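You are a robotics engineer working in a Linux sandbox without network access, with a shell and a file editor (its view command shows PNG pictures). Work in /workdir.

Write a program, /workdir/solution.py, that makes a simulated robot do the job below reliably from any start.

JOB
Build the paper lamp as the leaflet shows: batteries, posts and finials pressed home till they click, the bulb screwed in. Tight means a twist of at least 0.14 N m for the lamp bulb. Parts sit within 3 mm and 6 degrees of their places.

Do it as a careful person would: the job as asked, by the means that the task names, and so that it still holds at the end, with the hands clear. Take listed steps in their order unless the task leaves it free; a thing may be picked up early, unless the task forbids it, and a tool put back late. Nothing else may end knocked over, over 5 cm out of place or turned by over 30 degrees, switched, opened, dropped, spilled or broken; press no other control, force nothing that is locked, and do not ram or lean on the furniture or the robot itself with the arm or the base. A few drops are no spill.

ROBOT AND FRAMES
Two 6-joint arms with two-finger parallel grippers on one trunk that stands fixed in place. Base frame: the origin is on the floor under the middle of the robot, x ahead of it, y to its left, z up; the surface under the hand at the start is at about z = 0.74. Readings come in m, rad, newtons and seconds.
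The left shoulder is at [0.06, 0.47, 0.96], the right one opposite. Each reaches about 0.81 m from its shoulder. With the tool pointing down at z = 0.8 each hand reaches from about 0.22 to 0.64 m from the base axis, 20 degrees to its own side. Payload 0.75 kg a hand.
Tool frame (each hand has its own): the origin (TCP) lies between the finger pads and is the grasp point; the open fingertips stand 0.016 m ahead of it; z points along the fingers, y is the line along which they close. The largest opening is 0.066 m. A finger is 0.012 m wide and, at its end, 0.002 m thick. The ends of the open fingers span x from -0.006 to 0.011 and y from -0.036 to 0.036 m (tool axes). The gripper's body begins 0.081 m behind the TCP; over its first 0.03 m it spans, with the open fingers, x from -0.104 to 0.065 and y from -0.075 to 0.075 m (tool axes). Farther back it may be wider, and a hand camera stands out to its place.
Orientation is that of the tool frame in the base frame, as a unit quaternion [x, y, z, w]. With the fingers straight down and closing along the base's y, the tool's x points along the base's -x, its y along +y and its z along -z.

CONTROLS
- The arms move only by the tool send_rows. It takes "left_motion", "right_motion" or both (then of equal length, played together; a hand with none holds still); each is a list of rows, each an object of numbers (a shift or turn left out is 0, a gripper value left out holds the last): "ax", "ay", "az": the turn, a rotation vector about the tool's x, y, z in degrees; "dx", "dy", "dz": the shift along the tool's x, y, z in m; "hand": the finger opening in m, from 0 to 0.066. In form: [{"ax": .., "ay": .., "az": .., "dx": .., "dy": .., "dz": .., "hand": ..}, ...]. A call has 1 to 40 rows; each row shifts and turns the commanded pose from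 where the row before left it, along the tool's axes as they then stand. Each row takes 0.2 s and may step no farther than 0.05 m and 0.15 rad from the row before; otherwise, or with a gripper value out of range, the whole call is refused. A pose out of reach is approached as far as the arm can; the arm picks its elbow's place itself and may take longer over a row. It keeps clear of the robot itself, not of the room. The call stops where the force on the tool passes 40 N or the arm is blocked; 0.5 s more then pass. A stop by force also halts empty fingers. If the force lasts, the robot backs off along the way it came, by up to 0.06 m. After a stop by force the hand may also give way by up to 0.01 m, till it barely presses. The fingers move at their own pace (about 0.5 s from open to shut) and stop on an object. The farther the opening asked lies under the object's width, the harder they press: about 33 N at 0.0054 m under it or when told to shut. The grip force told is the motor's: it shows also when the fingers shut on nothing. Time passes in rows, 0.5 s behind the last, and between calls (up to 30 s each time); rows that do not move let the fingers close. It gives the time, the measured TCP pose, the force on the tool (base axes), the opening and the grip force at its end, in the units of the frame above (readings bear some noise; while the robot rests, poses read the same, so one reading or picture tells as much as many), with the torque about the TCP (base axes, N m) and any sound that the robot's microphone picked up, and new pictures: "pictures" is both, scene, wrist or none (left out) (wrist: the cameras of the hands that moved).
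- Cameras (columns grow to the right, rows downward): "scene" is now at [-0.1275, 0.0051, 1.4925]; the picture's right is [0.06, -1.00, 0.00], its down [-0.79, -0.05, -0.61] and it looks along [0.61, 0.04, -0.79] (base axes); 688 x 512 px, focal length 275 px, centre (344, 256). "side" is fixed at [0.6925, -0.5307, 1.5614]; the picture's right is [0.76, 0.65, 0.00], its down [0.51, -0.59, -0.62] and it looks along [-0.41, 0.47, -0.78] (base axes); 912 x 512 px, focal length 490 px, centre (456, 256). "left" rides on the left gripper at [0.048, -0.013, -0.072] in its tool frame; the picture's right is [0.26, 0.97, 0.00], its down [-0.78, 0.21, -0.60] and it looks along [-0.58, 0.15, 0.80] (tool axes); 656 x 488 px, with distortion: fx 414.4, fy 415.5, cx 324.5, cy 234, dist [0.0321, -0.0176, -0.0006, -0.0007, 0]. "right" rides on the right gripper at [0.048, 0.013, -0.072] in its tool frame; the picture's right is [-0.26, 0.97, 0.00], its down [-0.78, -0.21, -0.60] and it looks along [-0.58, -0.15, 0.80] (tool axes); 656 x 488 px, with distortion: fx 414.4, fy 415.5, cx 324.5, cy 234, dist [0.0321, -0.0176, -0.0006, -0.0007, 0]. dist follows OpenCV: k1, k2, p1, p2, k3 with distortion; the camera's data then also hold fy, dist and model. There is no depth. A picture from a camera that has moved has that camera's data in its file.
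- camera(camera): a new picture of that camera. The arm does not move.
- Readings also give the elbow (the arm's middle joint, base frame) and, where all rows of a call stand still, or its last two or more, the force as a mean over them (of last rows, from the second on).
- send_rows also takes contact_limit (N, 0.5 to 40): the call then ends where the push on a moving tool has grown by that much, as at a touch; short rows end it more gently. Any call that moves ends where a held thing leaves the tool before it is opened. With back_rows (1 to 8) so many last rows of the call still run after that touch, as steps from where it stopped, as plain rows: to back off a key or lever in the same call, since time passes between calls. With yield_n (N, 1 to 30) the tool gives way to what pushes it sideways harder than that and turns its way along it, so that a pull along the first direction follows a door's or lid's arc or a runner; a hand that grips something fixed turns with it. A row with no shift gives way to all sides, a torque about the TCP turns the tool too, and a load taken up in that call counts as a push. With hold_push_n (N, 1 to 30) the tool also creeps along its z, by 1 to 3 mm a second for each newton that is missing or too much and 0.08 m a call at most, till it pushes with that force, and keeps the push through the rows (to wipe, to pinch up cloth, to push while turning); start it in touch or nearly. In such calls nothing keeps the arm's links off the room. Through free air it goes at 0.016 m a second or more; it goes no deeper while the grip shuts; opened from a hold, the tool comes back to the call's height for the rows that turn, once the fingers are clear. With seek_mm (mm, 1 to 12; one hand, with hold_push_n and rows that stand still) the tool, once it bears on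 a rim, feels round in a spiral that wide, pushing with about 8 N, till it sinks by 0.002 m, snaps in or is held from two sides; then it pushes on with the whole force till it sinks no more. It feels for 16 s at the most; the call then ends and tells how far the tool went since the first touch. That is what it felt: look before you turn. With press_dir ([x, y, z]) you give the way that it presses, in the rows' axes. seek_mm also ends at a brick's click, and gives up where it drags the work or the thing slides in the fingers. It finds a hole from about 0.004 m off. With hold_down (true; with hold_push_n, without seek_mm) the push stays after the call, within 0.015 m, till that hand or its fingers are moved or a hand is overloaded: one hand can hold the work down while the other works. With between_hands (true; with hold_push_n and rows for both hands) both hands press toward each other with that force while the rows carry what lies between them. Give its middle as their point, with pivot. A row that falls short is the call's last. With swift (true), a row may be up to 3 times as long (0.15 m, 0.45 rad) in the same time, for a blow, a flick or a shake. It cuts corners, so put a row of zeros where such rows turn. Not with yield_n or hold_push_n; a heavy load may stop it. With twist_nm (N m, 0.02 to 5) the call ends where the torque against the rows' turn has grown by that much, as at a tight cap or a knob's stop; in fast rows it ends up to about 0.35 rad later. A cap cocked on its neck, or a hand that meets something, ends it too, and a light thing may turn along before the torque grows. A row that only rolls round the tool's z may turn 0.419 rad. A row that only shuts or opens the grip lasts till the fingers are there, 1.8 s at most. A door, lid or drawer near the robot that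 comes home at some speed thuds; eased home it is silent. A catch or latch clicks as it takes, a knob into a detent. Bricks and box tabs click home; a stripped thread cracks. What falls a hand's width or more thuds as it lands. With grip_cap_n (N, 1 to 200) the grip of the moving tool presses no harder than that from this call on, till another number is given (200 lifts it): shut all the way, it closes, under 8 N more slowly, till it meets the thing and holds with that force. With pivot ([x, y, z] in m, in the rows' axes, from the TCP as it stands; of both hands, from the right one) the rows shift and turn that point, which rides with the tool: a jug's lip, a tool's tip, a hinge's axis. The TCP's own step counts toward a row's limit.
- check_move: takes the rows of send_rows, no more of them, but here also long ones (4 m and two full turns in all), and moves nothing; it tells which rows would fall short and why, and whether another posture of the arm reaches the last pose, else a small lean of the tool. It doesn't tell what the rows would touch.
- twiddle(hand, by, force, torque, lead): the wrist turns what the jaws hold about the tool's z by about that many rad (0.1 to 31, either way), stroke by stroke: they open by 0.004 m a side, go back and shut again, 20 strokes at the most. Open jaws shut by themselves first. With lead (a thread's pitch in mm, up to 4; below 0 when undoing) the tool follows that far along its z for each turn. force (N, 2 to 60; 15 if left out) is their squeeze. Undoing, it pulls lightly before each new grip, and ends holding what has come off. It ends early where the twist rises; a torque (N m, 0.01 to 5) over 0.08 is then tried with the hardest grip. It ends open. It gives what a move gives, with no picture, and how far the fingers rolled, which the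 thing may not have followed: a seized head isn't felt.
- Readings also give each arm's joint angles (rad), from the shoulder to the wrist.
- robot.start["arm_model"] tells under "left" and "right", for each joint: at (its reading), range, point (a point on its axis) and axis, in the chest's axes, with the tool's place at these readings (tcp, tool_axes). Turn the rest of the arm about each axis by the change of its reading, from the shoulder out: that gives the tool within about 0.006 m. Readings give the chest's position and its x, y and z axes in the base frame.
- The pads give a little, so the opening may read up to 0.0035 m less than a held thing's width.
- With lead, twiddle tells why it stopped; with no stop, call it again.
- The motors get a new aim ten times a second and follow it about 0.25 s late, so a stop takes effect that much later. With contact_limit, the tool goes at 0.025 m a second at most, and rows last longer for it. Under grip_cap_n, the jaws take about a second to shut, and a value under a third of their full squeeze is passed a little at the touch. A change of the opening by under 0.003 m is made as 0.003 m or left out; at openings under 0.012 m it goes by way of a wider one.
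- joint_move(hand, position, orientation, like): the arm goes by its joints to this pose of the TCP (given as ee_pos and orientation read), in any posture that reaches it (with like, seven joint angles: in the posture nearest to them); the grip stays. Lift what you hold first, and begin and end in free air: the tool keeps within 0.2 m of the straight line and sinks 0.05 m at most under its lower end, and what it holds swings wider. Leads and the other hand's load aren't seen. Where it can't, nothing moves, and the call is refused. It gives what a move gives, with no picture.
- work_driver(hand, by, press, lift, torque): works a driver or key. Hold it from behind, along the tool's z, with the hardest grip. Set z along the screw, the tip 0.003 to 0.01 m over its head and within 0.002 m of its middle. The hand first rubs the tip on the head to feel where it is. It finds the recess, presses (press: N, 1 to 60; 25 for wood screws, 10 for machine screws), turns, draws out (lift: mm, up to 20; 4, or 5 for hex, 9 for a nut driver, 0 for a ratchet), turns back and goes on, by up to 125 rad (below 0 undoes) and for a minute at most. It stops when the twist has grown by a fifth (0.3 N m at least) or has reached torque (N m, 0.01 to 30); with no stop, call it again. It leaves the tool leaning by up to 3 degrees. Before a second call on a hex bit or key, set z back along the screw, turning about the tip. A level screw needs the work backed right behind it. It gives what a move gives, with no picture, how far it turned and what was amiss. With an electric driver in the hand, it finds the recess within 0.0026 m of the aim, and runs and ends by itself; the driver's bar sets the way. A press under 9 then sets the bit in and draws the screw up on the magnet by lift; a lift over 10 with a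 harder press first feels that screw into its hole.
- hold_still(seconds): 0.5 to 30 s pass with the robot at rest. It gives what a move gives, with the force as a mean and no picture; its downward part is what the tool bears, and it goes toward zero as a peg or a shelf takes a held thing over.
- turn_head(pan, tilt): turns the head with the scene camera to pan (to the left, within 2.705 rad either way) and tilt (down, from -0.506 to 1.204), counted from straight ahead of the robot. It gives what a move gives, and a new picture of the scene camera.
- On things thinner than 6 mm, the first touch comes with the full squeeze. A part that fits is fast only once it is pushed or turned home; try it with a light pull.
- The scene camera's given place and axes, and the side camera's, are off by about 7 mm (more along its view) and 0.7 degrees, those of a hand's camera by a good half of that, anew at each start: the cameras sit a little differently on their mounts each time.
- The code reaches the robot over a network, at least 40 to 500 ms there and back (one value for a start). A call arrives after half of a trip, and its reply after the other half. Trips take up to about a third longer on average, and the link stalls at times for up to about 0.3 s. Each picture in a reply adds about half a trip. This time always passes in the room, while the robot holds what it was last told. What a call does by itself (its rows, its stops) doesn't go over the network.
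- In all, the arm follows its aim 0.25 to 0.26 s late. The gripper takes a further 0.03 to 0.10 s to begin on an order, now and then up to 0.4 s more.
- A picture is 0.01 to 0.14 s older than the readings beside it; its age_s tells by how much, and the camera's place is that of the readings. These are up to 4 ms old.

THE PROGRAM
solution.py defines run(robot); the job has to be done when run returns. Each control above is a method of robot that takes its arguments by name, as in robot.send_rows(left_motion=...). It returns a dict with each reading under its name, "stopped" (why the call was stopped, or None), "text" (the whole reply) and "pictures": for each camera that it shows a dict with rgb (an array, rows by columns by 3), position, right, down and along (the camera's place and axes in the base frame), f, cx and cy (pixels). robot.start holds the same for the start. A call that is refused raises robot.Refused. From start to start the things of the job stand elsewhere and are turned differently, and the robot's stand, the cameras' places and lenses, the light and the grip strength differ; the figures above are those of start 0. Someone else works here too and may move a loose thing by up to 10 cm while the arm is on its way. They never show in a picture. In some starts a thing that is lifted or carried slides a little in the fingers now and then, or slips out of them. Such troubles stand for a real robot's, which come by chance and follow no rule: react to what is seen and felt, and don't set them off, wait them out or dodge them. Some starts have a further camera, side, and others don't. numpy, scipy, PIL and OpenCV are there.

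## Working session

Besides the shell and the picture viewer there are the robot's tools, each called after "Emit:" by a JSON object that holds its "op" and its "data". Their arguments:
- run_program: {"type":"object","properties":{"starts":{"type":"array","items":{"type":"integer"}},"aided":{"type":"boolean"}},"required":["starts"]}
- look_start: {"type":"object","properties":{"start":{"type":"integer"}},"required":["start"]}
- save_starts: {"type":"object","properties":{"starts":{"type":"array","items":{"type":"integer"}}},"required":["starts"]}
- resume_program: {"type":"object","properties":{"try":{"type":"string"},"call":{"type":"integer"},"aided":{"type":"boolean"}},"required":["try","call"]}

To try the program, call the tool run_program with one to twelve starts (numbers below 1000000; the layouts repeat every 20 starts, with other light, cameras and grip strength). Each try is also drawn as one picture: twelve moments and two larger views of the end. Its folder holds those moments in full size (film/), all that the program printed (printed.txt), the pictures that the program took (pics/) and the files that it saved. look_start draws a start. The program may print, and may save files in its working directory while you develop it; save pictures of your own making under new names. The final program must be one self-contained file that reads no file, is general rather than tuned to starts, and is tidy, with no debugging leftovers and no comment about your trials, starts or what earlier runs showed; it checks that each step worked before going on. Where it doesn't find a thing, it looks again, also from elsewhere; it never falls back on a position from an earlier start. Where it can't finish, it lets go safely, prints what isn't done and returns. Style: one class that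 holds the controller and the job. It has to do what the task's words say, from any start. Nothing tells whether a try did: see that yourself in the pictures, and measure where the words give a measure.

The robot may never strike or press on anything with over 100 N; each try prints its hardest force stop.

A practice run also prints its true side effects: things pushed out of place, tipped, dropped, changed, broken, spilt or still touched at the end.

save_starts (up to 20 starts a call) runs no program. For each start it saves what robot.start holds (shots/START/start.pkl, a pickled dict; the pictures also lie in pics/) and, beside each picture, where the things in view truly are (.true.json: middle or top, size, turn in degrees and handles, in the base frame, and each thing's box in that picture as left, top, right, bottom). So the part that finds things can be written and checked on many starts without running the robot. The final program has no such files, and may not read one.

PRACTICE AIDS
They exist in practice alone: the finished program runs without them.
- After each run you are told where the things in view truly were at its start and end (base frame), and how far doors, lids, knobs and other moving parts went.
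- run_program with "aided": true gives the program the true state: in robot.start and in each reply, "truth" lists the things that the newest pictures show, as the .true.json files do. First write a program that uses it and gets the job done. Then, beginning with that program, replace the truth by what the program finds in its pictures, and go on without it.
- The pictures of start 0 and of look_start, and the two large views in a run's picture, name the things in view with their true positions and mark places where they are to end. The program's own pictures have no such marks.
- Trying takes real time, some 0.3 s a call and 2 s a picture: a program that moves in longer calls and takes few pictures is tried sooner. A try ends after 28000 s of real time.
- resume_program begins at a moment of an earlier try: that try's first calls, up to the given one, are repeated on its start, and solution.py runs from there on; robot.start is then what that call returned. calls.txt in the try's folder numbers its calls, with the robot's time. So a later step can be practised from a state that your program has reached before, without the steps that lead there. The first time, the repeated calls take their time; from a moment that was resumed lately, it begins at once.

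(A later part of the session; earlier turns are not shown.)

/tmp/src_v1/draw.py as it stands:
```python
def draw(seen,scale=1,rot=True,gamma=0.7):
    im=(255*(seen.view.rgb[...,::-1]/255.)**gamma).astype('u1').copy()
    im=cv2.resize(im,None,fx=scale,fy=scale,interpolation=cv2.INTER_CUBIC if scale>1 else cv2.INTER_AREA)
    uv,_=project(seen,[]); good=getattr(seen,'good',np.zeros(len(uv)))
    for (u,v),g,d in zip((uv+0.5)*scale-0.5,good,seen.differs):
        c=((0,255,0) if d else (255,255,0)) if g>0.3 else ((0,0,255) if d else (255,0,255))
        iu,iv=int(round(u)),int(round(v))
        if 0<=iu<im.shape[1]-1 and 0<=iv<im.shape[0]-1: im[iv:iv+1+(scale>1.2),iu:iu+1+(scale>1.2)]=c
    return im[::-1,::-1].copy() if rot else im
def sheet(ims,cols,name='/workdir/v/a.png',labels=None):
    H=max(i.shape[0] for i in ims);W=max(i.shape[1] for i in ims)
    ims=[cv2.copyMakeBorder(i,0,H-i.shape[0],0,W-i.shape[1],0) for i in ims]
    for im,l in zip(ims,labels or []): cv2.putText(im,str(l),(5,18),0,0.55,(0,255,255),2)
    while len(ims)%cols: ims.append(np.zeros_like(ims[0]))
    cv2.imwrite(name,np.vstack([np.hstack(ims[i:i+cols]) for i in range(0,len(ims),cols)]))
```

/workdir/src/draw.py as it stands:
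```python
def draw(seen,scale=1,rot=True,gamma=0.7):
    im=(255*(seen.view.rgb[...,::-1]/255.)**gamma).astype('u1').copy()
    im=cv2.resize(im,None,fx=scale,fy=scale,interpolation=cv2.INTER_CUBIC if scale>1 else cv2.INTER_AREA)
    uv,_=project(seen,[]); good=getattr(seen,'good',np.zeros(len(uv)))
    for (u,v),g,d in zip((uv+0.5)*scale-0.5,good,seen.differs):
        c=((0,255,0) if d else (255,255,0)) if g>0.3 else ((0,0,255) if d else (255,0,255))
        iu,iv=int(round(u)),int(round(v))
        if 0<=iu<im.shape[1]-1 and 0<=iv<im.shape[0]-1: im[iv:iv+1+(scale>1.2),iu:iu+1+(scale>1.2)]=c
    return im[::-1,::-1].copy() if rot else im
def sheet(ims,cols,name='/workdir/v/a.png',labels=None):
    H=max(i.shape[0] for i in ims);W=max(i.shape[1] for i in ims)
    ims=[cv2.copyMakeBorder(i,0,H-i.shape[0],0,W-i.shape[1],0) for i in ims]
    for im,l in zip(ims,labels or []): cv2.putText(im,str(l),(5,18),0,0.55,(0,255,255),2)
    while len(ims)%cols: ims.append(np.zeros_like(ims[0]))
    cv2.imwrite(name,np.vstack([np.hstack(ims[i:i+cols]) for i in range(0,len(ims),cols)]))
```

```bash
cd /workdir; for k in 5 25; do sed -n '/CHECKPOINT survey/,$p' runs/013_start$k/dev.txt | grep -E "TRUTH after|stroke|regrip|cpu|TAKE|REPLY|anchor|Trouble" | cut -c1-160 | sed 's/lag.*//; s/TRUTH after lamp bulb//' ; done
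```

```text
[47 88] TAKE bulb [-0.1545 -0.0604  0.0008] right z [ 0.5454 -0.1461 -0.8253] at [ 0.0011 -0.0003  0.0473] flip False seat 4.154
[80 148]  [0.49, 0.0, 0.822] -46.0 0 w 0.0385
[84 154] regrip right 18 [ 0.      0.5646 -0.8253]
[94 180] stroke 22 19 [1.9, 2.4, 16.6] [-0.19, 0.2, -0.2] tool [0.3091 0.1406 0.0282] 
[95 180]  [0.489, 0.0, 0.822] -150.0 0 w 0.0384
[108 204] stroke 22 19 [-13.9, -23.9, 14.6] [0.23, 0.04, 0.19] tool [-0.2834  0.0958 -0.0331] 
[109 204]  [0.488, 0.0, 0.821] 105.0 0 w 0.0384
[122 228] stroke 22 19 [-12.7, -21.9, 13.9] [0.34, 0.05, 0.2] tool [-0.3737  0.1338  0.0231] 
[123 228]  [0.488, 0.0, 0.82] 1.0 0 w 0.0385
[135 250] stroke 22 19 [-11.1, -21.4, 13.7] [0.33, -0.13, 0.26] tool [-0.4375 -0.0434 -0.009 ] 
[136 250]  [0.488, -0.001, 0.819] -103.0 0 w 0.0386
[148 273] stroke 22 19 [-12.0, -19.7, 14.0] [0.08, -0.13, 0.25] tool [-0.2354 -0.1041 -0.1399] 
[149 273]  [0.488, -0.001, 0.818] 154.0 0 w 0.0385
[162 299] stroke 22 19 [-9.7, -18.8, 13.3] [0.39, -0.05, 0.23] tool [-0.4508  0.0507  0.0408] 
[163 299]  [0.488, -0.001, 0.818] 50.0 0 w 0.0384
[176 322] stroke 22 19 [-14.3, -23.0, 15.6] [0.32, 0.08, 0.18] tool [-0.3402  0.158   0.0224] 
[177 322]  [0.486, -0.001, 0.817] -55.0 0 w 0.0385
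[190 348] stroke 22 19 [-11.6, -21.0, 13.8] [0.31, -0.18, 0.23] tool [-0.4154 -0.0937  0.0066] 
[191 348]  [0.485, -0.001, 0.816] -160.0 0 w 0.0386
[204 372] stroke 22 19 [-11.1, -19.5, 13.7] [0.34, -0.16, 0.21] tool [-0.4226 -0.0705  0.0414] 
[205 372]  [0.485, -0.002, 0.815] 96.0 0 w 0.0386
[218 400] stroke 22 19 [-10.7, -19.3, 15.3] [0.2, -0.28, 0.12] tool [-0.2867 -0.2189  0.0515] 
[219 400]  [0.485, -0.001, 0.814] -8.0 0 w 0.0385
[232 426] stroke 22 19 [-8.6, -16.6, 9.7] [0.35, -0.25, 0.55] tool [-0.6431 -0.1645 -0.2165] 
[233 426]  [0.487, -0.001, 0.814] -60.0 0 w 0.0385
[246 452] stroke 22 19 [-10.6, -18.9, 9.3] [0.32, -0.23, 0.62] tool [-0.6523 -0.1599 -0.2977] 
[247 452]  [0.487, -0.001, 0.814] -60.0 0 w 0.0385
[260 476] stroke 22 19 [-10.1, -18.9, 8.2] [0.39, -0.08, 0.6] tool [-0.6722  0.0123 -0.2578] 
[261 476]  [0.487, -0.002, 0.814] -60.0 0 w 0.0385
[274 503] stroke 22 19 [-9.4, -18.3, 8.1] [0.19, -0.26, 0.54] tool [-0.5092 -0.2138 -0.3005] 
[275 503]  [0.486, -0.002, 0.814] -60.0 0 w 0.0385
[289 525] cpu 29.9 real 1174 MB 168
[47 73] TAKE bulb [-0.1556 -0.0599  0.0007] right z [ 0.5454 -0.1461 -0.8253] at [ 0.0011 -0.0003  0.0473] flip False seat 4.154
[81 134]  [0.491, 0.001, 0.822] -46.0 0 w 0.0389
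[85 138] regrip right 21 [-0.1667  0.6223 -0.7648]
[92 157] stroke 10 21 [-8.5, -18.6, 10.4] [0.26, -0.26, 0.29] tool [-0.4216 -0.2028 -0.0209] 
[93 157]  [0.491, 0.001, 0.822] -162.0 0 w 0.0389
[106 179] stroke 10 21 [-9.6, -17.8, 11.3] [0.21, -0.26, 0.33] tool [-0.4091 -0.2127 -0.0892] 
[107 179]  [0.491, 0.0, 0.821] 86.0 0 w 0.0389
[119 198] stroke 10 21 [-8.6, -17.7, 9.8] [0.27, -0.11, 0.29] tool [-0.4065 -0.0524 -0.0339] 
[120 198]  [0.491, 0.0, 0.82] -29.0 0 w 0.0389
[132 219] stroke 10 21 [-8.4, -17.2, 10.6] [0.33, -0.22, 0.34] tool [-0.4966 -0.1603 -0.0233] 
[133 219]  [0.491, 0.0, 0.819] -144.0 0 w 0.0389
[146 236] REPLY right stopped in row 6 (right hand): the held thing left the tool; the commanded pose is now the measured one stopped in row 6 (right hand): the
[146 236] stroke 10 21 [-16.3, -13.9, 1.1] [0.16, -0.02, -0.14] tool [ 0.1227 -0.1558  0.0793] 
[147 236]  [0.489, -0.001, 0.819] -148.0 0 w 0.0274
[160 261] stroke 10 21 [-7.5, -19.8, 6.8] [0.29, -0.24, 0.36] tool [-0.485  -0.1809 -0.0583] 
[161 261]  [0.489, 0.001, 0.818] 107.0 0 w 0.0386
[174 282] stroke 10 21 [-12.9, -24.0, 9.9] [0.17, -0.14, 0.3] tool [-0.3438 -0.0996 -0.102 ] 
[175 282]  [0.489, 0.001, 0.817] -6.0 0 w 0.0389
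[188 303] stroke 10 21 [-8.7, -21.0, 9.0] [0.24, -0.12, 0.26] tool [-0.3653 -0.0731 -0.0283] 
[189 303]  [0.49, 0.001, 0.816] -123.0 0 w 0.0389
[202 323] stroke 10 21 [-11.6, -23.3, 8.8] [0.18, -0.16, 0.27] tool [-0.3322 -0.1222 -0.0747] 
[203 323]  [0.489, 0.0, 0.815] 124.0 0 w 0.0389
[215 343] stroke 10 21 [-10.7, -22.4, 8.6] [0.25, -0.19, 0.27] tool [-0.3889 -0.14   -0.0259] 
[216 343]  [0.489, 0.0, 0.815] 11.0 0 w 0.0389
[229 364] stroke 14 21 [-7.1, -19.9, 6.5] [0.23, 0.01, 0.46] tool [-0.471   0.0548 -0.1995] 
[230 364]  [0.489, 0.0, 0.814] -46.0 0 w 0.0389
[243 384] stroke 18 21 [-7.1, -20.1, 5.5] [0.14, -0.15, 0.65] tool [-0.5482 -0.1262 -0.3849] 
[244 384]  [0.488, -0.002, 0.814] -46.0 0 w 0.0386
[257 404] stroke 22 21 [-8.2, -21.4, 6.6] [0.23, 0.0, 0.72] tool [-0.6429  0.031  -0.3962] 
[258 404]  [0.487, -0.003, 0.814] -47.0 0 w 0.0386
[271 424] stroke 28 21 [-8.8, -21.5, 8.4] [0.24, 0.05, 0.84] tool [-0.7224  0.0965 -0.4842] 
[272 424]  [0.483, -0.003, 0.814] -56.0 0 w 0.0383
[286 442] cpu 31 real 1006 MB 199
```

```bash
cd /workdir && sed -n '/CHECKPOINT survey/,$p' runs/013_start8/dev.txt | grep -v "^ " | cut -c1-250; grep anchor runs/013_start8/dev.txt; echo; sed -n '/CHECKPOINT survey/,/CHECKPOINT post0/p' runs/013_start2/dev.txt | cut -c1-200 | sed 's/left \[[^]]*\] right \[[^]]*\]//'; echo; grep -v "^ " runs/013_start7/dev.txt | tail -7 | cut -c1-350
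```

```text
[47 70] CHECKPOINT survey call 47
[47 70] TAKE post [-0.1551  0.1501  0.001 ] right z [ 0.      0.7833 -0.6216] at [0.     0.0031 0.0475] flip False seat 3.36
[49 81] see 15 right [-0.8  1.   0.1 -3.6 -1.6  2.2] [  0.68 599.99] post [  0.71 122.99] [ 0.1 -0.  -0.  -1.4 -2.  -1.2]
[51 83] see 16 right [-0.1 -0.  -0.1 -0.3  0.4  0.3] [  0.61 519.96] post [ 0.68 84.42] [ 0.   0.   0.  -1.2 -0.1 -1.8]
[53 86] at part right [ 0.9047  0.4433 -0.0588]
[54 87] closed 0.019
[55 89] REPLY right stopped in row 7 (right hand): the force on the tool passed its limit at 40 N (the readings are from after the stop); the commanded pose is now the measured one stops so far: 1, the hardest at 40 N|stopped in row 7 (right hand): t
[56 89] see 17 right [-0.3 -0.8 -0.4  0.8 -0.2  0.6] [  0.43 394.4 ] post [ 0.39 68.56] [-0.8  2.9 -0.2 74.3 22.   1.1]
[56 89] STEP seat right 1.722
[56 89] Traceback (most recent call last):
<run_path>.Trouble: no free way for the arm

[56 89] cpu 22.12 real 146.1 MB 164
[3 4] anchor left [ 0.3 -0.8  2.8 -4.7  8.8  0. ] [-2.1 -2.2 -2.3  1.2 -1.2 -5. ]
[5 6] anchor right [-4.8 -1.1  2.4  5.2  6.7 -9. ] [ 1.  -1.7 -2.6 -0.7  2.3  2. ]

[47 81] CHECKPOINT survey call 47
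[47 81] TAKE post [-0.1549  0.15    0.001 ] right z [ 0.      0.7833 -0.6216] at [0.     0.0031 0.0475] flip False seat 3.344
[49 92] see 15 right [-1.3  0.5 -0.2 -2.3 -1.8 -0.1] [  0.67 525.41] post [  0.66 123.56] [ 0.   0.  -0.   0.1  0.3  1.9]
[51 95] see 16 right [-0.2 -0.1  0.  -0.2  0.5  0.3] [  0.62 442.15] post [ 0.69 92.92] [0.  0.  0.  0.2 0.1 0.3]
[52 97] at part right [-0.4583 -0.0743 -0.0487]
[53 98] closed 0.0191
[55 100] see 17 right [-0.3  0.  -0.2 -0.6 -0.1  0.6] [  0.73 390.04] post [ 0.67 67.84] [-0.3  3.4  0.7 57.7  9.1  1.8]
[55 100] STEP seat right 1.731
[62 118] see 18  [  0.81 794.63] post [  0.75 171.62] [  0.4   1.7  -0.2  49.2 -10.6   1. ]
[65 120] see 19  [  0.79 789.08] post [  0.7  166.26] [ 0.1 -0.   0.   0.6 -1.6 -1.2]
[65 120] misfit post [ 0.1 -2.2 22.8] [-5. -2.  1.]
[69 127] misfit post [ 0.1 -1.2 15.8] [-7. -1.  1.]
[70 128] misfit post [-1.1  0.3 16.7] [0. 6. 0.]
[70 128] misfit post [-1.1  0.3 16.7] [0. 6. 0.]
[71 130] pressed 5 [4.4, 5.4, 5.6] [-0.24, -0.1, -0.17] False
[74 131] see 20  [  0.81 739.88] post [  0.72 150.94] [-0.   0.7 -0.1 14.7  1.4 -1.7]
[74 131] misfit post [-0.1  0.6 14.3] [  1.  15. -13.]
[74 131] misfit post [-0.1  0.6 14.3] [  1.  15. -13.]
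[77 134] see 21  [  0.81 758.45] post [  0.78 164.33] [-0.1 -0.1  0.1 -1.1  1.5 -0.8]
[78 137] pressed 12 [1.3, 0.4, 19.3] [-0.15, -0.23, 0.1] False
[81 138] see 22  [  0.82 770.11] post [  0.81 165.88] [ 0.   1.1  0.2 21.6 -0.6 -0.1]
[81 138] misfit post [-5.3  6.1 17.5] [ 27.  33. -15.]
[82 141] pressed 16.8 [7.4, 6.3, 25.1] [-0.2, -0.18, -0.01] False
[85 142] see 23  [  0.73 776.21] post [  0.36 162.53] [ 0.   0.5  0.1 -8.6 -0.2 -0.7]
[85 142] misfit post [-4.8  2.7 15.5] [-14.  61. -46.]
[86 146] pressed 21.6 [8.2, 7.3, 28.4] [0.0, -0.25, -0.19] False
[89 147] see 24  [  0.71 747.64] post [  0.18 139.4 ] [ -0.    0.7   0.3 -13.8  -0.2   0.2]
[91 147] see 25  [  0.8  755.44] post [  0.6 131.1] [ -0.   11.6   3.2 267.4   0.5  -0.8]
[91 147] misfit post [-3.9  5.7 10.4] [182.  85. -99.]
[92 151] pressed 26.4 [11.2, 4.2, 35.1] [0.45, -0.82, 0.28] False
[95 152] see 26  [  0.82 791.94] post [  0.7  130.64] [ 0.   0.3  0.   2.1  0.4 -0.4]
[95 152] misfit post [-4.4  3.8  9.5] [ 139.  134. -158.]
[100 157] see 27  [  0.63 955.93] post [  0.12 215.64] [  2.4   0.4  -0.1 -10.4  25.1  -1.1]
[100 157] misfit post [-3.3  6.  14.8] [ 138.  164. -159.]
[100 157] CHECKPOINT post0 call 100

[176 267] CHECKPOINT post2 call 176
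[176 267] TAKE post [-0.1548  0.2151  0.0011] left z [-0.     -0.7174 -0.6967] at [-0.     -0.0029  0.0472] flip True seat 4.21
[178 274] SHORT left ['chest axes: [[1.0, 0.0, 0.0], [0.0, 1.0, 0.0], [0.0, 0.0, 1.0]]', 'head pan, tilt: [0.044, 0.794]'] [ 0.7952 -0.2354  2.4914  0.1346  1.4602  1.337 ]
[178 274] Traceback (most recent call last):
<run_path>.Trouble: the arm fell short

[178 274] cpu 38.1 real 613.7 MB 159
```

```bash
cd /workdir; ls; wc -l src/*; cat build.sh; ls runs | tail -20
```

```text
ba.pkl
build.sh
lag.pkl
pics
runs
shots
solution.py
src
start0
tools
v
   523 src/core.py
    77 src/dev.py
    15 src/draw.py
    18 src/exp1.py
    36 src/exp2.py
    26 src/exp3.py
   128 src/exp4.py
    19 src/exp5.py
    82 src/exp6.py
    26 src/exp7.py
    14 src/exp8.py
    17 src/exp9.py
    60 src/explib.py
   418 src/job.py
   169 src/kin.py
    50 src/kin0.py
   197 src/model.py
    38 src/model0.py
    24 src/shapes0.py
    12 src/t1.py
   345 src/vision.py
   325 src/vision0.py
    46 src/ways.py
  2665 total
#!/bin/bash
# build.sh exp -> solution.py with dev harness
cd /workdir/src; cat kin.py vision.py model.py ways.py core.py $( [ -f job.py ] && echo job.py ) draw.py dev.py $(for f in "$@"; do echo $f.py; done) > ../solution.py; python3 -c "import ast;ast.parse(open('../solution.py').read())"
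008_start0
008_start1
009_start0
009_start1
009_start2
009_start5
009_start8
010_start0
010_start2
011_start0
011_start1
011_start2
011_start5
011_start7
012_start0
013_start2
013_start25
013_start5
013_start7
013_start8
```

```bash
cd /workdir; cat src/kin.py; cat src/core.py
```

```text
"""Builds the paper lamp with two arms.

A solid model of the kit and the grippers is fitted to the edges in the hand cameras' pictures. One Kalman
filter draws from these fits both the places of the parts and the errors of the arms' own readings.
"""
from functools import partial
from types import SimpleNamespace as Record

import cv2
import numpy as np
from scipy.spatial.transform import Rotation

# ---------------------------------------------------------------- poses

UP = np.array([0.0, 0.0, 1.0])


def rx(angle):
    c, s = np.cos(angle), np.sin(angle)
    return np.array([[1, 0, 0], [0, c, -s], [0, s, c]])


def ry(angle):
    c, s = np.cos(angle), np.sin(angle)
    return np.array([[c, 0, s], [0, 1, 0], [-s, 0, c]])


def rz(angle):
    c, s = np.cos(angle), np.sin(angle)
    return np.array([[c, -s, 0], [s, c, 0], [0, 0, 1]])


def skew(v):
    return np.array([[0, -v[2], v[1]], [v[2], 0, -v[0]], [-v[1], v[0], 0]])


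def expm(vector):
    return cv2.Rodrigues(np.array(vector, float))[0]


def logm(R):
    return Rotation.from_matrix(R).as_rotvec()


def pose(R=np.eye(3), at=(0, 0, 0)):
    T = np.eye(4)
    T[:3, :3], T[:3, 3] = R, at
    return T


def shift(x, y, z):
    return pose(at=(x, y, z))


def inverse(T):
    return pose(T[:3, :3].T, -T[:3, :3].T @ T[:3, 3])


def apply(T, points):
    return np.asarray(points) @ T[:3, :3].T + T[:3, 3]


def nudge(step):
    return pose(expm(step[3:]), step[:3])


def offset(A, B):
    """The shift and turn that lead from pose A to pose B, in the axes of A."""
    D = inverse(A) @ B
    return np.r_[D[:3, 3], logm(D[:3, :3])]


def adjoint(D):
    """Turns a small step of the frame D into the same motion of the frame that D is given in."""
    A = np.zeros((6, 6))
    A[:3, :3] = A[3:, 3:] = D[:3, :3]
    A[:3, 3:] = skew(D[:3, 3]) @ D[:3, :3]
    return A


def variances(*sigmas):
    return np.diag(np.hstack(sigmas) ** 2)


# ---------------------------------------------------------------- the arms

SIDE = {'left': -1.0, 'right': 1.0}
UPPER_ARM, ELBOW_OFFSET, FOREARM, HAND = np.hypot(0.3, 0.06), np.arctan2(0.06, 0.3), 0.3, 0.1997
LOWEST = np.array([-3.0, -1.7, 0.4, -2.95, 0.2, -2.99])
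HIGHEST = np.array([3.0, 1.19, 3.0, 2.95, 2.14, 2.99])
DEAD_BAND = np.array([0.003, 0.019, 0.008, 0.0035, 0.0045, 0.004])
LAGS = np.array([0.0, -0.016, -0.004, 0.0, -0.002, 0.0]) + np.outer((-1, 1), DEAD_BAND)
STIFFNESS = np.array([100.0, 170.0, 220.0, 18.0, 55.0, 13.0])
FOREARM_MASS = HAND_MASS = 0.9
OPEN = 0.066


def chain(side, q):
    """The tool's pose, and a point and the axis of each joint, seen from the shoulder."""
    waist = rz(side * q[0])
    upper = waist @ ry(q[1])
    fore = upper @ ry(q[2])
    roll = fore @ rz(side * q[3])
    tool = roll @ ry(q[4]) @ rz(side * q[5])
    elbow = upper @ [0.06, 0, 0.3]
    wrist = elbow + FOREARM * fore[:, 2]
    points = np.array([np.zeros(3), np.zeros(3), elbow, wrist, wrist, wrist])
    axes = np.array([side * UP, waist[:, 1], waist[:, 1], side * fore[:, 2], roll[:, 1], side * tool[:, 2]])
    return pose(tool, wrist + HAND * tool[:, 2]), points, axes


def forward(side, q):
    return chain(side, q)[0]


def jacobian(side, q):
    T, points, axes = chain(side, q)
    return np.vstack([np.cross(axes, T[:3, 3] - points).T, axes.T])


def backward(side, T):
    """The joint angles for a pose of the tool, elbow up; a stretched arm if the pose is too far."""
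    wrist = T[:3, 3] - HAND * T[:3, 2]
    azimuth, radius = np.arctan2(wrist[1], wrist[0]), np.hypot(wrist[0], wrist[1])
    bend = np.arccos(np.clip((wrist @ wrist - UPPER_ARM ** 2 - FOREARM ** 2) / (2 * UPPER_ARM * FOREARM), -1, 1))
    slope = np.arctan2(radius, wrist[2]) - np.arctan2(FOREARM * np.sin(bend), UPPER_ARM + FOREARM * np.cos(bend))
    M = (rz(azimuth) @ ry(slope + bend)).T @ T[:3, :3]
    return np.array([side * azimuth, slope - ELBOW_OFFSET, bend + ELBOW_OFFSET, side * np.arctan2(M[1, 2], M[0, 2]),
                     np.arccos(np.clip(M[2, 2], -1, 1)), side * np.arctan2(M[2, 1], -M[2, 0])])


def weight_torques(side, q):
    """What the forearm and the hand weigh on the elbow and the first two joints of the wrist."""
    T, points, axes = chain(side, q)
    lever = axes[:, [1, 0]] * [9.81, -9.81]
    fore = (lever[2] * (points[3] - points[2])[:2]).sum() / 2 * FOREARM_MASS
    hand = (lever[2:5] * (points[3] + 0.08 * T[:3, 2] - points[2:5])[:, :2]).sum(1) * HAND_MASS
    return hand + [fore, 0, 0]


def slack(q):
    """How far the joints are from the ends of their useful range."""
    return min((q - LOWEST).min(), (HIGHEST - q).min())


def tool_axes(heading, lean):
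    """Fingers that close level and lean from straight down toward the heading, with the camera below them."""
    return rz(heading) @ ry(np.pi - lean)


def upright(T):
    """The pose, tipped by the least turn that sets its z axis straight up."""
    axis = np.cross(T[:3, 2], UP)
    size = max(np.linalg.norm(axis), 1e-9)
    return pose(expm(axis / size * np.arctan2(size, T[2, 2])) @ T[:3, :3], T[:3, 3])


def rows_between(side, a, b):
    """Rows for the robot that carry its aim from one set of joint angles to another."""
    for count in range(1, 100):
        poses = [forward(side, q) for q in np.linspace(a, b, count + 1)]
        steps = np.array([offset(A, B) for A, B in zip(poses, poses[1:])])
        if np.linalg.norm(steps[:, :3], axis=1).max() < 0.0495 and np.linalg.norm(steps[:, 3:], axis=1).max() < 0.148:
            break
    return [as_row(step) for step in steps]


def as_row(step):
    return dict(zip(('dx', 'dy', 'dz', 'ax', 'ay', 'az'), map(float, np.r_[step[:3], np.degrees(step[3:])])))


# ---------------------------------------------------------------- the controller and the job

TABLE_HEIGHT = 0.749
ROOT, ZERO, FLEX, WOBBLE = slice(0, 6), slice(6, 12), slice(12, 15), slice(15, 21)
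WOBBLE_SIGMAS = np.array([0.0005] * 3 + [0.002] * 3)
FIT_FLOOR = np.array([0.0001] * 3 + [0.0007] * 3)
SURVEY = [(-0.03, 0.05, 0.33, 0.7, 1.0), (0, 0, 0.25, 1.5, 0.9), (0, 0, 0.25, 0.0, 0.8), (-0.15, 0, 0.28, 0.4, 1.3),
          (-0.15, 0.25, 0.33, 0.0, 1.45), (-0.02, 0.25, 0.3, -0.5, 1.1), (-0.02, 0.33, 0.3, 1.0, 1.1)]
MEETING_PLACES = [(x, y, z) for x in (-0.16, -0.08) for y in (-0.06, 0.04) for z in (0.08, 0.16, 0.24)]
PARKED = np.array([0.75, -0.45, 1.75, 0.0, 1.65, 0.4])


class Trouble(Exception):
    """A step could not be done as planned."""


def camera_pose(picture):
    u, _, vt = np.linalg.svd(np.array([picture['right'], picture['down'], picture['along']]).T)
    return pose(u @ vt, picture['position'])


class LampBuilder:
    def __init__(self, robot):
        self.robot = robot
        self.rng = np.random.default_rng(0)
        self.covariance = np.zeros((0, 0))
        self.frames = []
        self.stand = shift(-0.5, 0, -TABLE_HEIGHT)
        self.arms = self.left, self.right = [self.make_arm(name) for name in SIDE]
        self.fixtures = [node(model=GROUND), node(model=HOLDERS)]
        self.parts = []
        self.clicked = False
        self.berth = 0.018
        self.take_readings(robot.start)

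    # ------------------------------------------------------------ what is known, and how well

    def enlist(self, covariance):
        """Makes room in the filter for further unknowns and tells where they are."""
        slot = len(self.covariance) + np.arange(len(covariance))
        self.covariance = np.pad(self.covariance, (0, len(slot)))
        self.covariance[np.ix_(slot, slot)] = covariance
        return slot

    def doubt(self, frame, covariance):
        """Forgets how well the place of a frame was known."""
        if frame.slot is None:
            frame.slot = self.enlist(covariance)
            self.frames.append(frame)
        self.covariance[frame.slot] = self.covariance[:, frame.slot] = 0
        self.covariance[np.ix_(frame.slot, frame.slot)] = covariance + 1e-10 * np.eye(6)

    def loosen(self, frame, covariance):
        """Allows for a frame having moved a little."""
        self.covariance[np.ix_(frame.slot, frame.slot)] += covariance

    def make_arm(self, name):
        start, side = self.robot.start, SIDE[name]
        build = start['arm_model'][name]
        shoulder = shift(*np.add(start['chest position'], build['point'][1]))
        read = pose(Rotation.from_quat(start[name + '_orientation']).as_matrix(), start[name + '_ee_pos'])
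        read[:3, :3] = forward(side, np.delete(build['at'], 2))[:3, :3]
        mount = inverse(read) @ camera_pose(start['pictures'][name])
        tool = node(model=GRIPPER)
        arm = Record(name=name, side=side, shoulder=shoulder, mount=mount, tool=tool, camera=node(mount.copy(), tool),
                     fingers=[node(parent=tool, model=one) for one in FINGERS], errors=np.zeros(21), held=None, course=[],
                     joints=np.delete(build['at'], 2), aim=np.delete(build['at'], 2), anchored=False, width=OPEN,
                     lags=LAGS.copy())
        arm.slot = self.enlist(variances([0.014, 0.014, 0.005], [0.008, 0.008, 0.012], [0.018, 0.01, 0.01, 0.04, 0.025, 0.03],
                                         [0.003, 0.01, 0.01], WOBBLE_SIGMAS))
        self.doubt(arm.camera, variances([0.0035] * 3, [0.006] * 3))
        return arm

    def root(self, arm):
        return self.stand @ arm.shoulder @ nudge(arm.errors[ROOT])

    def joint_errors(self, arm, q):
        return arm.errors[ZERO] + np.r_[0, 0, arm.errors[FLEX] * weight_torques(arm.side, q), 0]

    def tool_at(self, arm, q):
        """Where the tool truly is when the joints read so."""
        return self.root(arm) @ forward(arm.side, q + self.joint_errors(arm, q)) @ nudge(arm.errors[WOBBLE])

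    def joints_for(self, arm, T):
        """What the joints read when the tool truly is there."""
        true = backward(arm.side, inverse(self.root(arm)) @ T @ inverse(nudge(arm.errors[WOBBLE])))
        read = true - self.joint_errors(arm, true - arm.errors[ZERO])
        return read if true[2] > ELBOW_OFFSET + 0.05 else np.r_[read[:2], 0, read[3:]]

    def set_joints(self, arm, q):
        """Takes a new reading of the joints; what was learnt of the tool's small local error fades with the way."""
        kept = np.exp(-np.abs(q - arm.joints).max() / 0.5 - 0.02)
        slot = arm.slot[WOBBLE]
        arm.errors[WOBBLE] *= kept
        self.covariance[slot] *= kept
        self.covariance[:, slot] *= kept
        self.covariance[slot, slot] += (1 - kept ** 2) * WOBBLE_SIGMAS ** 2
        arm.joints = q
        arm.tool.T = self.tool_at(arm, q)

    def take_readings(self, reply):
        for arm in self.arms:
            q = np.delete(reply[arm.name + '_joint angles'], 2)
            miss = reply[arm.name + '_ee_pos'] - (arm.shoulder @ forward(arm.side, q))[:3, 3]
            J = jacobian(arm.side, q)[:3]
            self.set_joints(arm, q + J.T @ np.linalg.solve(J @ J.T + 0.003 * np.eye(3), miss))
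            arm.width = reply[arm.name + '_grip_width']
            for side, one in zip((-1, 1), arm.fingers):
                one.T = shift(0, side * arm.width / 2, 0)

    def sensitivity(self, free):
        """How a step of each of these frames follows from the filter's unknowns."""
        G = np.zeros((6 * len(free), len(self.covariance)))
        for k, frame in enumerate(free):
            rows = G[6 * k:6 * k + 6]
            arm = next((arm for arm in self.arms if arm.tool is frame), None)
            if arm is None:
                rows[:, frame.slot] = np.eye(6)
                continue
            q = arm.joints + self.joint_errors(arm, arm.joints)
            T = forward(arm.side, q)
            J = adjoint(pose(T[:3, :3].T)) @ jacobian(arm.side, q)
            rows[:, arm.slot] = np.c_[adjoint(inverse(T)), J, J[:, 2:5] * weight_torques(arm.side, q), np.eye(6)]
        return G

    def uncertainty(self, free):
        G = self.sensitivity(free)
        return G @ self.covariance @ G.T

    def absorb(self, free, start, posterior):
        """Takes a fit of the free frames, begun at these poses, into the filter."""
        G = self.sensitivity(free)
        prior, unit = G @ self.covariance @ G.T, np.eye(len(G))
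        step = np.concatenate([offset(T, frame.T) for T, frame in zip(start, free)])
        information = np.linalg.inv(posterior) - np.linalg.inv(prior)
        floor = np.linalg.inv(unit + information * np.tile(FIT_FLOOR, len(free)) ** 2)
        gain = self.covariance @ G.T @ np.linalg.inv(unit + floor @ information @ prior) @ floor
        change = gain @ np.linalg.solve(posterior, step)
        self.covariance -= gain @ information @ G @ self.covariance
        self.covariance = (self.covariance + self.covariance.T) / 2
        for T, frame in zip(start, free):
            frame.T = T
        for frame in self.frames:
            frame.T = frame.T @ nudge(change[frame.slot])
        for arm in self.arms:
            arm.errors += change[arm.slot]
            arm.tool.T = self.tool_at(arm, arm.joints)

    def holder(self, part):
        return next((arm for arm in self.arms if arm.held is part), None)

    def add_part(self, kind, T, covariance):
        part = node(T, model=kind)
        part.done = False
        self.doubt(part, covariance)
        self.parts.append(part)
        return part

    # ------------------------------------------------------------ seeing

    def bodies(self):
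        return self.fixtures + self.parts + [body for arm in self.arms for body in (arm.tool, *arm.fingers)]

    def snap(self, arm):
        picture = self.robot.camera(camera=arm.name)['pictures'][arm.name]
        self.set_joints(arm, backward(arm.side, inverse(arm.shoulder) @ camera_pose(picture) @ inverse(arm.mount)))
        view = make_view(picture, arm.camera)
        view.arm = arm
        return view

    def scene(self, view, traced):
        return view, [body for body in self.bodies() if body is not view.arm.tool], traced

    def refit(self, scenes, free, sought=(), least=0.4, reaches=(6, 4, 2.5)):
        """Fits the free frames to the scenes, and keeps the fit if the pictures bear it out.

        Each of sought is a frame that may be far off, with the bodies by which it is found."""
        start, covariance = [frame.T.copy() for frame in free], self.uncertainty(free)
        for frame, marks in sought:
            sights = [edges(view, shown, [body for body in shown if marks(body)]) for view, shown, _ in scenes]
            search(sights, [frame], self.uncertainty([frame]), self.rng)
        result = fit(scenes, free, start, covariance, reaches)
        result.good = support(result)[0] > least
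        if result.good:
            self.absorb(free, start, result.covariance)
        else:
            for T, frame in zip(start, free):
                frame.T = T
        return result

    def register(self, views, focus=()):
        """Improves the places of the hands and the parts by these views; those in focus may be far off."""
        landmarks = self.fixtures + [part for part in self.parts if not self.holder(part) and not among(part, focus)]
< truncated lines 365-430 >
...return explains(patch, trial(x))[0]

            x = np.array([0, 0, max(turns, key=lambda turn: gain((0, 0, turn)))], float)
            x, gained = climb(gain, x, np.array([0.004, 0.004, 0.16 * (len(turns) > 1)]))
            if gained > most:
                best, most = trial(x), gained
        if best is None:
            return
        start, covariance = best.T.copy(), self.resting_doubt(kind, best.T, 0.003, 0.1) + 1e-9 * np.eye(6)
        share, _ = support(fit([(view, bodies + [best], [best])], [best], [start], covariance))
        gained, shown, whole = explains(patch, best)
        self.note('identify', kind.name, best.T[:3, 3], best.T[:3, 2], share, gained / max(shown, 1e-9), shown / max(whole, 1e-9))
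        if share > 0.62 and shown > 0.8 * whole and gained > 0.45 * shown:
            self.add_part(kind, best.T, self.resting_doubt(kind, best.T, 0.0015, 0.05))

    def forget(self, part):
        self.parts = [other for other in self.parts if other is not part]

    def look(self, *arms, focus=()):
        return self.register([self.snap(arm) for arm in arms], focus)

    def scan(self, arm):
        """Looks for the missing parts."""
        result = self.look(arm)
        if result.good and self.wanted():
            self.discover(result.sights[0].view)

    def note(self, *things):
        pass

    def locate_kit(self):
        """Finds the kit in the head camera's picture, and so the robot's place in the kit's frame."""
        picture = self.robot.camera(camera='scene')['pictures']['scene']
        kit = node(shift(0.5, 0, TABLE_HEIGHT))
        view = make_view(picture, node(camera_pose(picture)))
        layout = [node(T, kit, kind) for kind, T in [(GROUND, pose()), (HOLDERS, pose())] + LAYOUT]
        hands = [node(inverse(self.stand) @ placed(body), None, body.model) for body in self.bodies()[2:]]
        seen = edges(view, layout, layout)
        pick = self.rng.choice(np.flatnonzero(seen.differs), 300)
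        points = np.array([apply(layout[body].T, point) for body, point in zip(seen.body[pick], seen.local[pick])])
        places = np.stack(np.meshgrid(np.arange(0.3, 0.71, 0.012), np.arange(-0.25, 0.25, 0.012), TABLE_HEIGHT), -1).reshape(-1, 3)
        tone, trials = cv2.GaussianBlur(view.tone, (0, 0), 1.5), []
        for turn in np.arange(-0.45, 0.46, 0.05):
            uv = pixels(view, apply(inverse(view.camera.T), places[:, None] + points @ rz(turn).T))
            scores = contrast(tone, uv, seen, pick, 3).mean(1)
            trials.append((scores.max(), pose(rz(turn), places[scores.argmax()])))
        kit.T = max(trials, key=lambda trial: trial[0])[1]
        free, start = [kit, view.camera], [kit.T.copy(), view.camera.T.copy()]
        covariance = variances([0.02, 0.02, 0.005, 1e-4, 1e-4, 0.05], [0.005, 0.005, 0.008], [0.01] * 3)
        search([edges(view, layout + hands, layout)], free, covariance, self.rng)
        result = fit([(view, layout + hands, layout)], free, start, covariance, reaches=(3, 2.5, 2))
        self.stand = inverse(kit.T)
        for kind, T in LAYOUT:
            self.add_part(kind, T.copy(), variances(kind.play))
        self.base = self.parts[0]
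        for arm in self.arms:
            arm.tool.T = self.tool_at(arm, arm.joints)
        return result

    # ------------------------------------------------------------ moving

    def play(self, arm, path, width=None, rest=0, force=0.0, free=True, **options):
        """Sends the arm through these joint readings, aiming past each by what the joints' friction takes.

        The force (one for all, or one for each step) is pressed straight down with. In free air the miss is learnt."""
        aim, anchor, lag, rows = arm.aim, arm.joints, arm.aim - arm.joints, []
        arm.lags = LAGS + (arm.lags - LAGS) * np.exp(-np.abs(path[-1] - anchor).max())
        way = np.zeros(6)
        for q, push in zip(path, np.broadcast_to(force, len(path))):
            load = -push * jacobian(arm.side, q)[2] / STIFFNESS
            going = np.abs(q - anchor) > 0.0004
            way, anchor = np.where(going, np.sign(q - anchor), way), np.where(going, q, anchor)
            if push:
                lag = np.clip(arm.lags.mean(0) + load, *arm.lags)
            lag = np.where(going, np.where(way > 0, *arm.lags[::-1]), lag)
            rows += rows_between(arm.side, aim, anchor + lag + load)
            aim = anchor + lag + load
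        rows += [{} for _ in range(rest)]
        if width is not None:
            rows[0]['hand'] = float(width)
        arm.aim = aim
        reply = self.send(arm, rows, **options)
        if free and not reply['stopped']:
            arm.lags += (anchor - arm.joints) * [way < 0, way > 0]
            arm.lags = np.clip(arm.lags, LAGS - DEAD_BAND - 0.004, LAGS + DEAD_BAND + 0.004)
        return reply

    def send(self, arm, rows, **options):
        for first in range(0, len(rows), 40):
            reply = self.robot.send_rows(**{arm.name + '_motion': rows[first:first + 40]}, pictures='none', **options)
            self.take_readings(reply)
            self.clicked |= 'snap' in reply['text'] or 'click' in reply['text']
            short = 'out of reach' in reply['text']
            if short or reply['stopped'] or 'is now the measured one' in reply['text']:
                arm.aim, arm.anchored = arm.joints, False
                self.berth += 0.005 * ("robot's body" in reply['text'])
                if short:
                    raise Trouble('the arm fell short')
                break
        return reply

    def anchor(self, arm):
        """Sets the robot's aim outright, so that the rows, which only tell steps, go on from a known pose."""
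        T = arm.shoulder @ forward(arm.side, arm.aim)
        self.take_readings(self.robot.joint_move(
            hand=arm.name, position=T[:3, 3].tolist(), orientation=Rotation.from_matrix(T[:3, :3]).as_quat().tolist(),
            like=np.insert(arm.aim, 2, 0).tolist()))
        arm.anchored = True

    def relax(self, arm):
        """Takes all push off the arm, so that it neither presses nor creeps."""
        aim, arm.aim = arm.aim, arm.joints + arm.lags.mean(0)
        self.send(arm, rows_between(arm.side, aim, arm.aim))

    def line(self, arm, start, goal, step=0.01):
        """Joint readings along a straight way of the tool."""
        turn, way = offset(start, goal)[3:], goal[:3, 3] - start[:3, 3]
        count = int(max(np.linalg.norm(way), 0.12 * np.linalg.norm(turn)) / step + 1)
        path = np.array([self.joints_for(arm, pose(start[:3, :3] @ expm(turn * t), start[:3, 3] + way * t))
                         for t in np.linspace(0, 1, count + 1)])
        if min(map(slack, path[1:])) < -0.04 or np.abs(np.diff(path, axis=0)).max() > 0.6:
            raise Trouble('a straight way is out of reach')
        return path[1:]

    def glide(self, arm, *goals, step=0.01, **options):
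        return self.play(arm, np.vstack([self.line(arm, *leg, step) for leg in zip((arm.tool.T, *goals), goals)]), **options)

    def settle(self, arm, goal, point, tolerance, run_up=0.0):
        """Moves the tool till the given point of it is near enough to its goal.

        After a run-up from above, the joints' play is taken up for going on down."""
        for _ in range(4):
            self.glide(arm, *[shift(0, 0, run_up) @ goal] * (run_up > 0), goal, rest=1)
            if np.linalg.norm((apply(goal, point) - apply(arm.tool.T, point)) / tolerance) < 1:
                break

    def surroundings(self, arm, without=(), other_arm=True):
        other = self.other(arm)
        things = [(placed(body), body.model.boxes) for body in self.fixtures + self.parts
                  if not among(body, without) and body is not arm.held and (other_arm or body is not other.held)]
        things.append((LEAFLET, [box(0.02, 0, 0.18, 0.04, 0.5, 0.4)]))
        things.append((self.root(arm) @ inverse(arm.shoulder) @ shift(self.berth, 0, self.berth), [PLATFORM]))
        if other_arm:
            for T, q in [(other.tool.T, other.joints)] + [(T, self.joints_for(other, T)) for T in other.course]:
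                things += hand_boxes(T, other.width)
                things += [(pose(at=middle), [box(0, 0, 0, 0.1, 0.1, 0.1, 0.05)]) for middle in self.forearm(other, q)]
        return obstacles(things)

    def other(self, arm):
        return self.left if arm is self.right else self.right

    def forearm(self, arm, q):
        points = apply(self.root(arm), chain(arm.side, q + arm.errors[ZERO])[1])
        return np.linspace(points[2], points[3], 7)

    def skin(self, arm, width=None):
        """Spheres on the fingers and on what they hold, in the tool's frame."""
        spheres = [fingers_skin(arm.width if width is None else width)]
        if arm.held is not None:
            spheres.append(moved(arm.held.T, shell(arm.held.model.boxes, 0.012)))
        return np.vstack(spheres)

    def clearance(self, arm, q, things, skin, T=None):
        T = self.tool_at(arm, q) if T is None else T
        return min(gap(moved(T, skin), things), gap(moved(T, GRIPPER_SKIN), things),
                   gap(np.c_[self.forearm(arm, q), np.full(7, 0.04)], things))

    def route(self, arm, goal, things, skin):
        """Joint readings that lead clear of things to the goal, closer together where the way is narrow."""
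        start = arm.joints
        ends = [(self.tool_at(arm, q)[:3, 3], self.clearance(arm, q, things, skin)) for q in (start, goal)]

        def leg(a, b, margin):
            span = max(np.linalg.norm(jacobian(arm.side, q)[:3] @ (b - a)) + 0.12 * np.abs(b - a)[3:].sum() for q in (a, b))
            span = max(span, 0.33 * np.linalg.norm(offset(forward(arm.side, a), forward(arm.side, b))[3:]), 1e-6)
            path, t, room = [], 0.0, self.clearance(arm, a, things, skin)
            while t < 1:
                t = min(t + np.clip(0.9 * room, 0.006, 0.045) / span, 1.0)
                path.append(a + t * (b - a))
                T = self.tool_at(arm, path[-1])
                room = self.clearance(arm, path[-1], things, skin, T)
                if room < min(margin, *(0.8 * least - 0.001 + 0.1 * np.linalg.norm(T[:3, 3] - at) for at, least in ends)):
                    return None
            return path

        def raised(q, height):
            T = shift(0, 0, height) @ self.tool_at(arm, q)
            inward = (self.root(arm)[:3, 3] - T[:3, 3]) * [1, 1, 0]
            options = (self.joints_for(arm, shift(*(k * inward)) @ T) for k in (0, 0.03, 0.07, 0.12, 0.2))
            return next((via for via in options if slack(via) > 0), q)

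        def follow(corners, margin):
            path = []
            for a, b in zip(corners, corners[1:]):
                steps = leg(a, b, margin)
                if steps is None:
                    return None
                path += steps + steps[-1:]
            return path[:-1]

        def detours(margin):
            yield [start, goal]
            for height in (0.03, 0.06, 0.1, 0.15, 0.2):
                a, b = raised(start, height), raised(goal, height)
                yield from ([start, b, goal], [start, a, goal], [start, a, b, goal])
            trees = [[start]], [[goal]]
            for turn in range(160):
                tree, facing = trees[turn % 2], trees[1 - turn % 2]
                way = tree[int(len(tree) * self.rng.random() ** 0.5)]
                via = raised(way[-1], self.rng.uniform(0, 0.06))
                via = via + self.rng.uniform(0, 0.6) * (PARKED - via) + self.rng.normal(0, 0.3 * self.rng.random(), 6)
                if slack(via) > 0 and leg(way[-1], via, margin):
                    tree.append(way + [via])
                    rest = min(facing, key=lambda other: np.abs(other[-1] - via)[:3].sum())
                    if leg(via, rest[-1], margin):
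                        yield (tree[-1] + rest[::-1])[::-1 if turn % 2 else 1]

        paths = (follow(corners, margin) for margin in (0.025, 0.01) for corners in detours(margin))
        return next((path for path in paths if path is not None), None)

    def travel(self, arm, goal, width=None):
        """Takes the arm through free air to these joint readings, with the other arm out of the way if need be."""
        skin = self.skin(arm) if width is None else np.vstack([self.skin(arm), self.skin(arm, width)])
        things, other = self.surroundings(arm), self.other(arm)
        blocked = self.clearance(arm, goal, things, skin) < min(
            0.012, self.clearance(arm, goal, self.surroundings(arm, other_arm=False), skin) - 1e-6)
        path = None if blocked else self.route(arm, goal, things, skin)
        if path is None and not other.course and np.abs(other.joints - PARKED).max() > 0.1 and goal is not PARKED:
            self.travel(other, PARKED)
            path = self.route(arm, goal, self.surroundings(arm), skin)
        if path is None:
            raise Trouble('no free way for the arm')
        self.play(arm, path, width)
        if not arm.anchored:
            self.anchor(arm)

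    def vantage(self, arm, points, distance, liking, without=()):
        """Joint readings from which the arm's camera sees these points, in the direction that is liked best."""
        target, options = np.mean(points, 0), []
        wrist, shoulder = apply(inverse(arm.camera.T), (0, 0, -HAND)), self.root(arm)[:3, 3]
        for heading, pitch, roll, farther in self.rng.uniform((-np.pi, 0.05, -np.pi, 0), (np.pi, 1.55, np.pi, 1), (6000, 4)):
            axes = rz(heading) @ ry(np.pi / 2 + pitch) @ rz(roll)
            eye = target - distance * (1 + farther ** 2) * axes[:, 2]
            if np.linalg.norm(eye + axes @ wrist - shoulder) < UPPER_ARM + FOREARM - 0.008:
                options.append((liking(axes[:, 2]) - 0.6 * farther ** 2, pose(axes, eye) @ inverse(arm.camera.T)))
            if len(options) == 700:
                break
        options = [(merit, T, self.joints_for(arm, T)) for merit, T in options]
        options = [(merit - 0.06 * np.abs(q - arm.joints).sum(), T, q) for merit, T, q in options if slack(q) > 0.06]
        things, skin, best = self.surroundings(arm, other_arm=bool(self.other(arm).course)), self.skin(arm, OPEN), None
        bodies = [body for body in self.bodies() if not rides_on(body, arm.tool) and not among(body, without)]
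        for merit, T, q in sorted(options, key=lambda option: -option[0]):
            if best is not None and merit < best[0]:
                break
            if self.clearance(arm, q, things, skin) > 0.025:
                view = Record(camera=node(T @ arm.camera.T), f=np.full(2, 400.0), centre=np.full(2, 240.0), size=np.full(2, 480))
                ahead = apply(inverse(view.camera.T), points)
                merit -= 3 * np.mean(cast(view, bodies, pixels(view, ahead))[0] < ahead[:, 2] - 0.004)
                if best is None or merit > best[0]:
                    best = merit, q
        if best is None:
            raise Trouble('no place to look from')
        return best[1]
```

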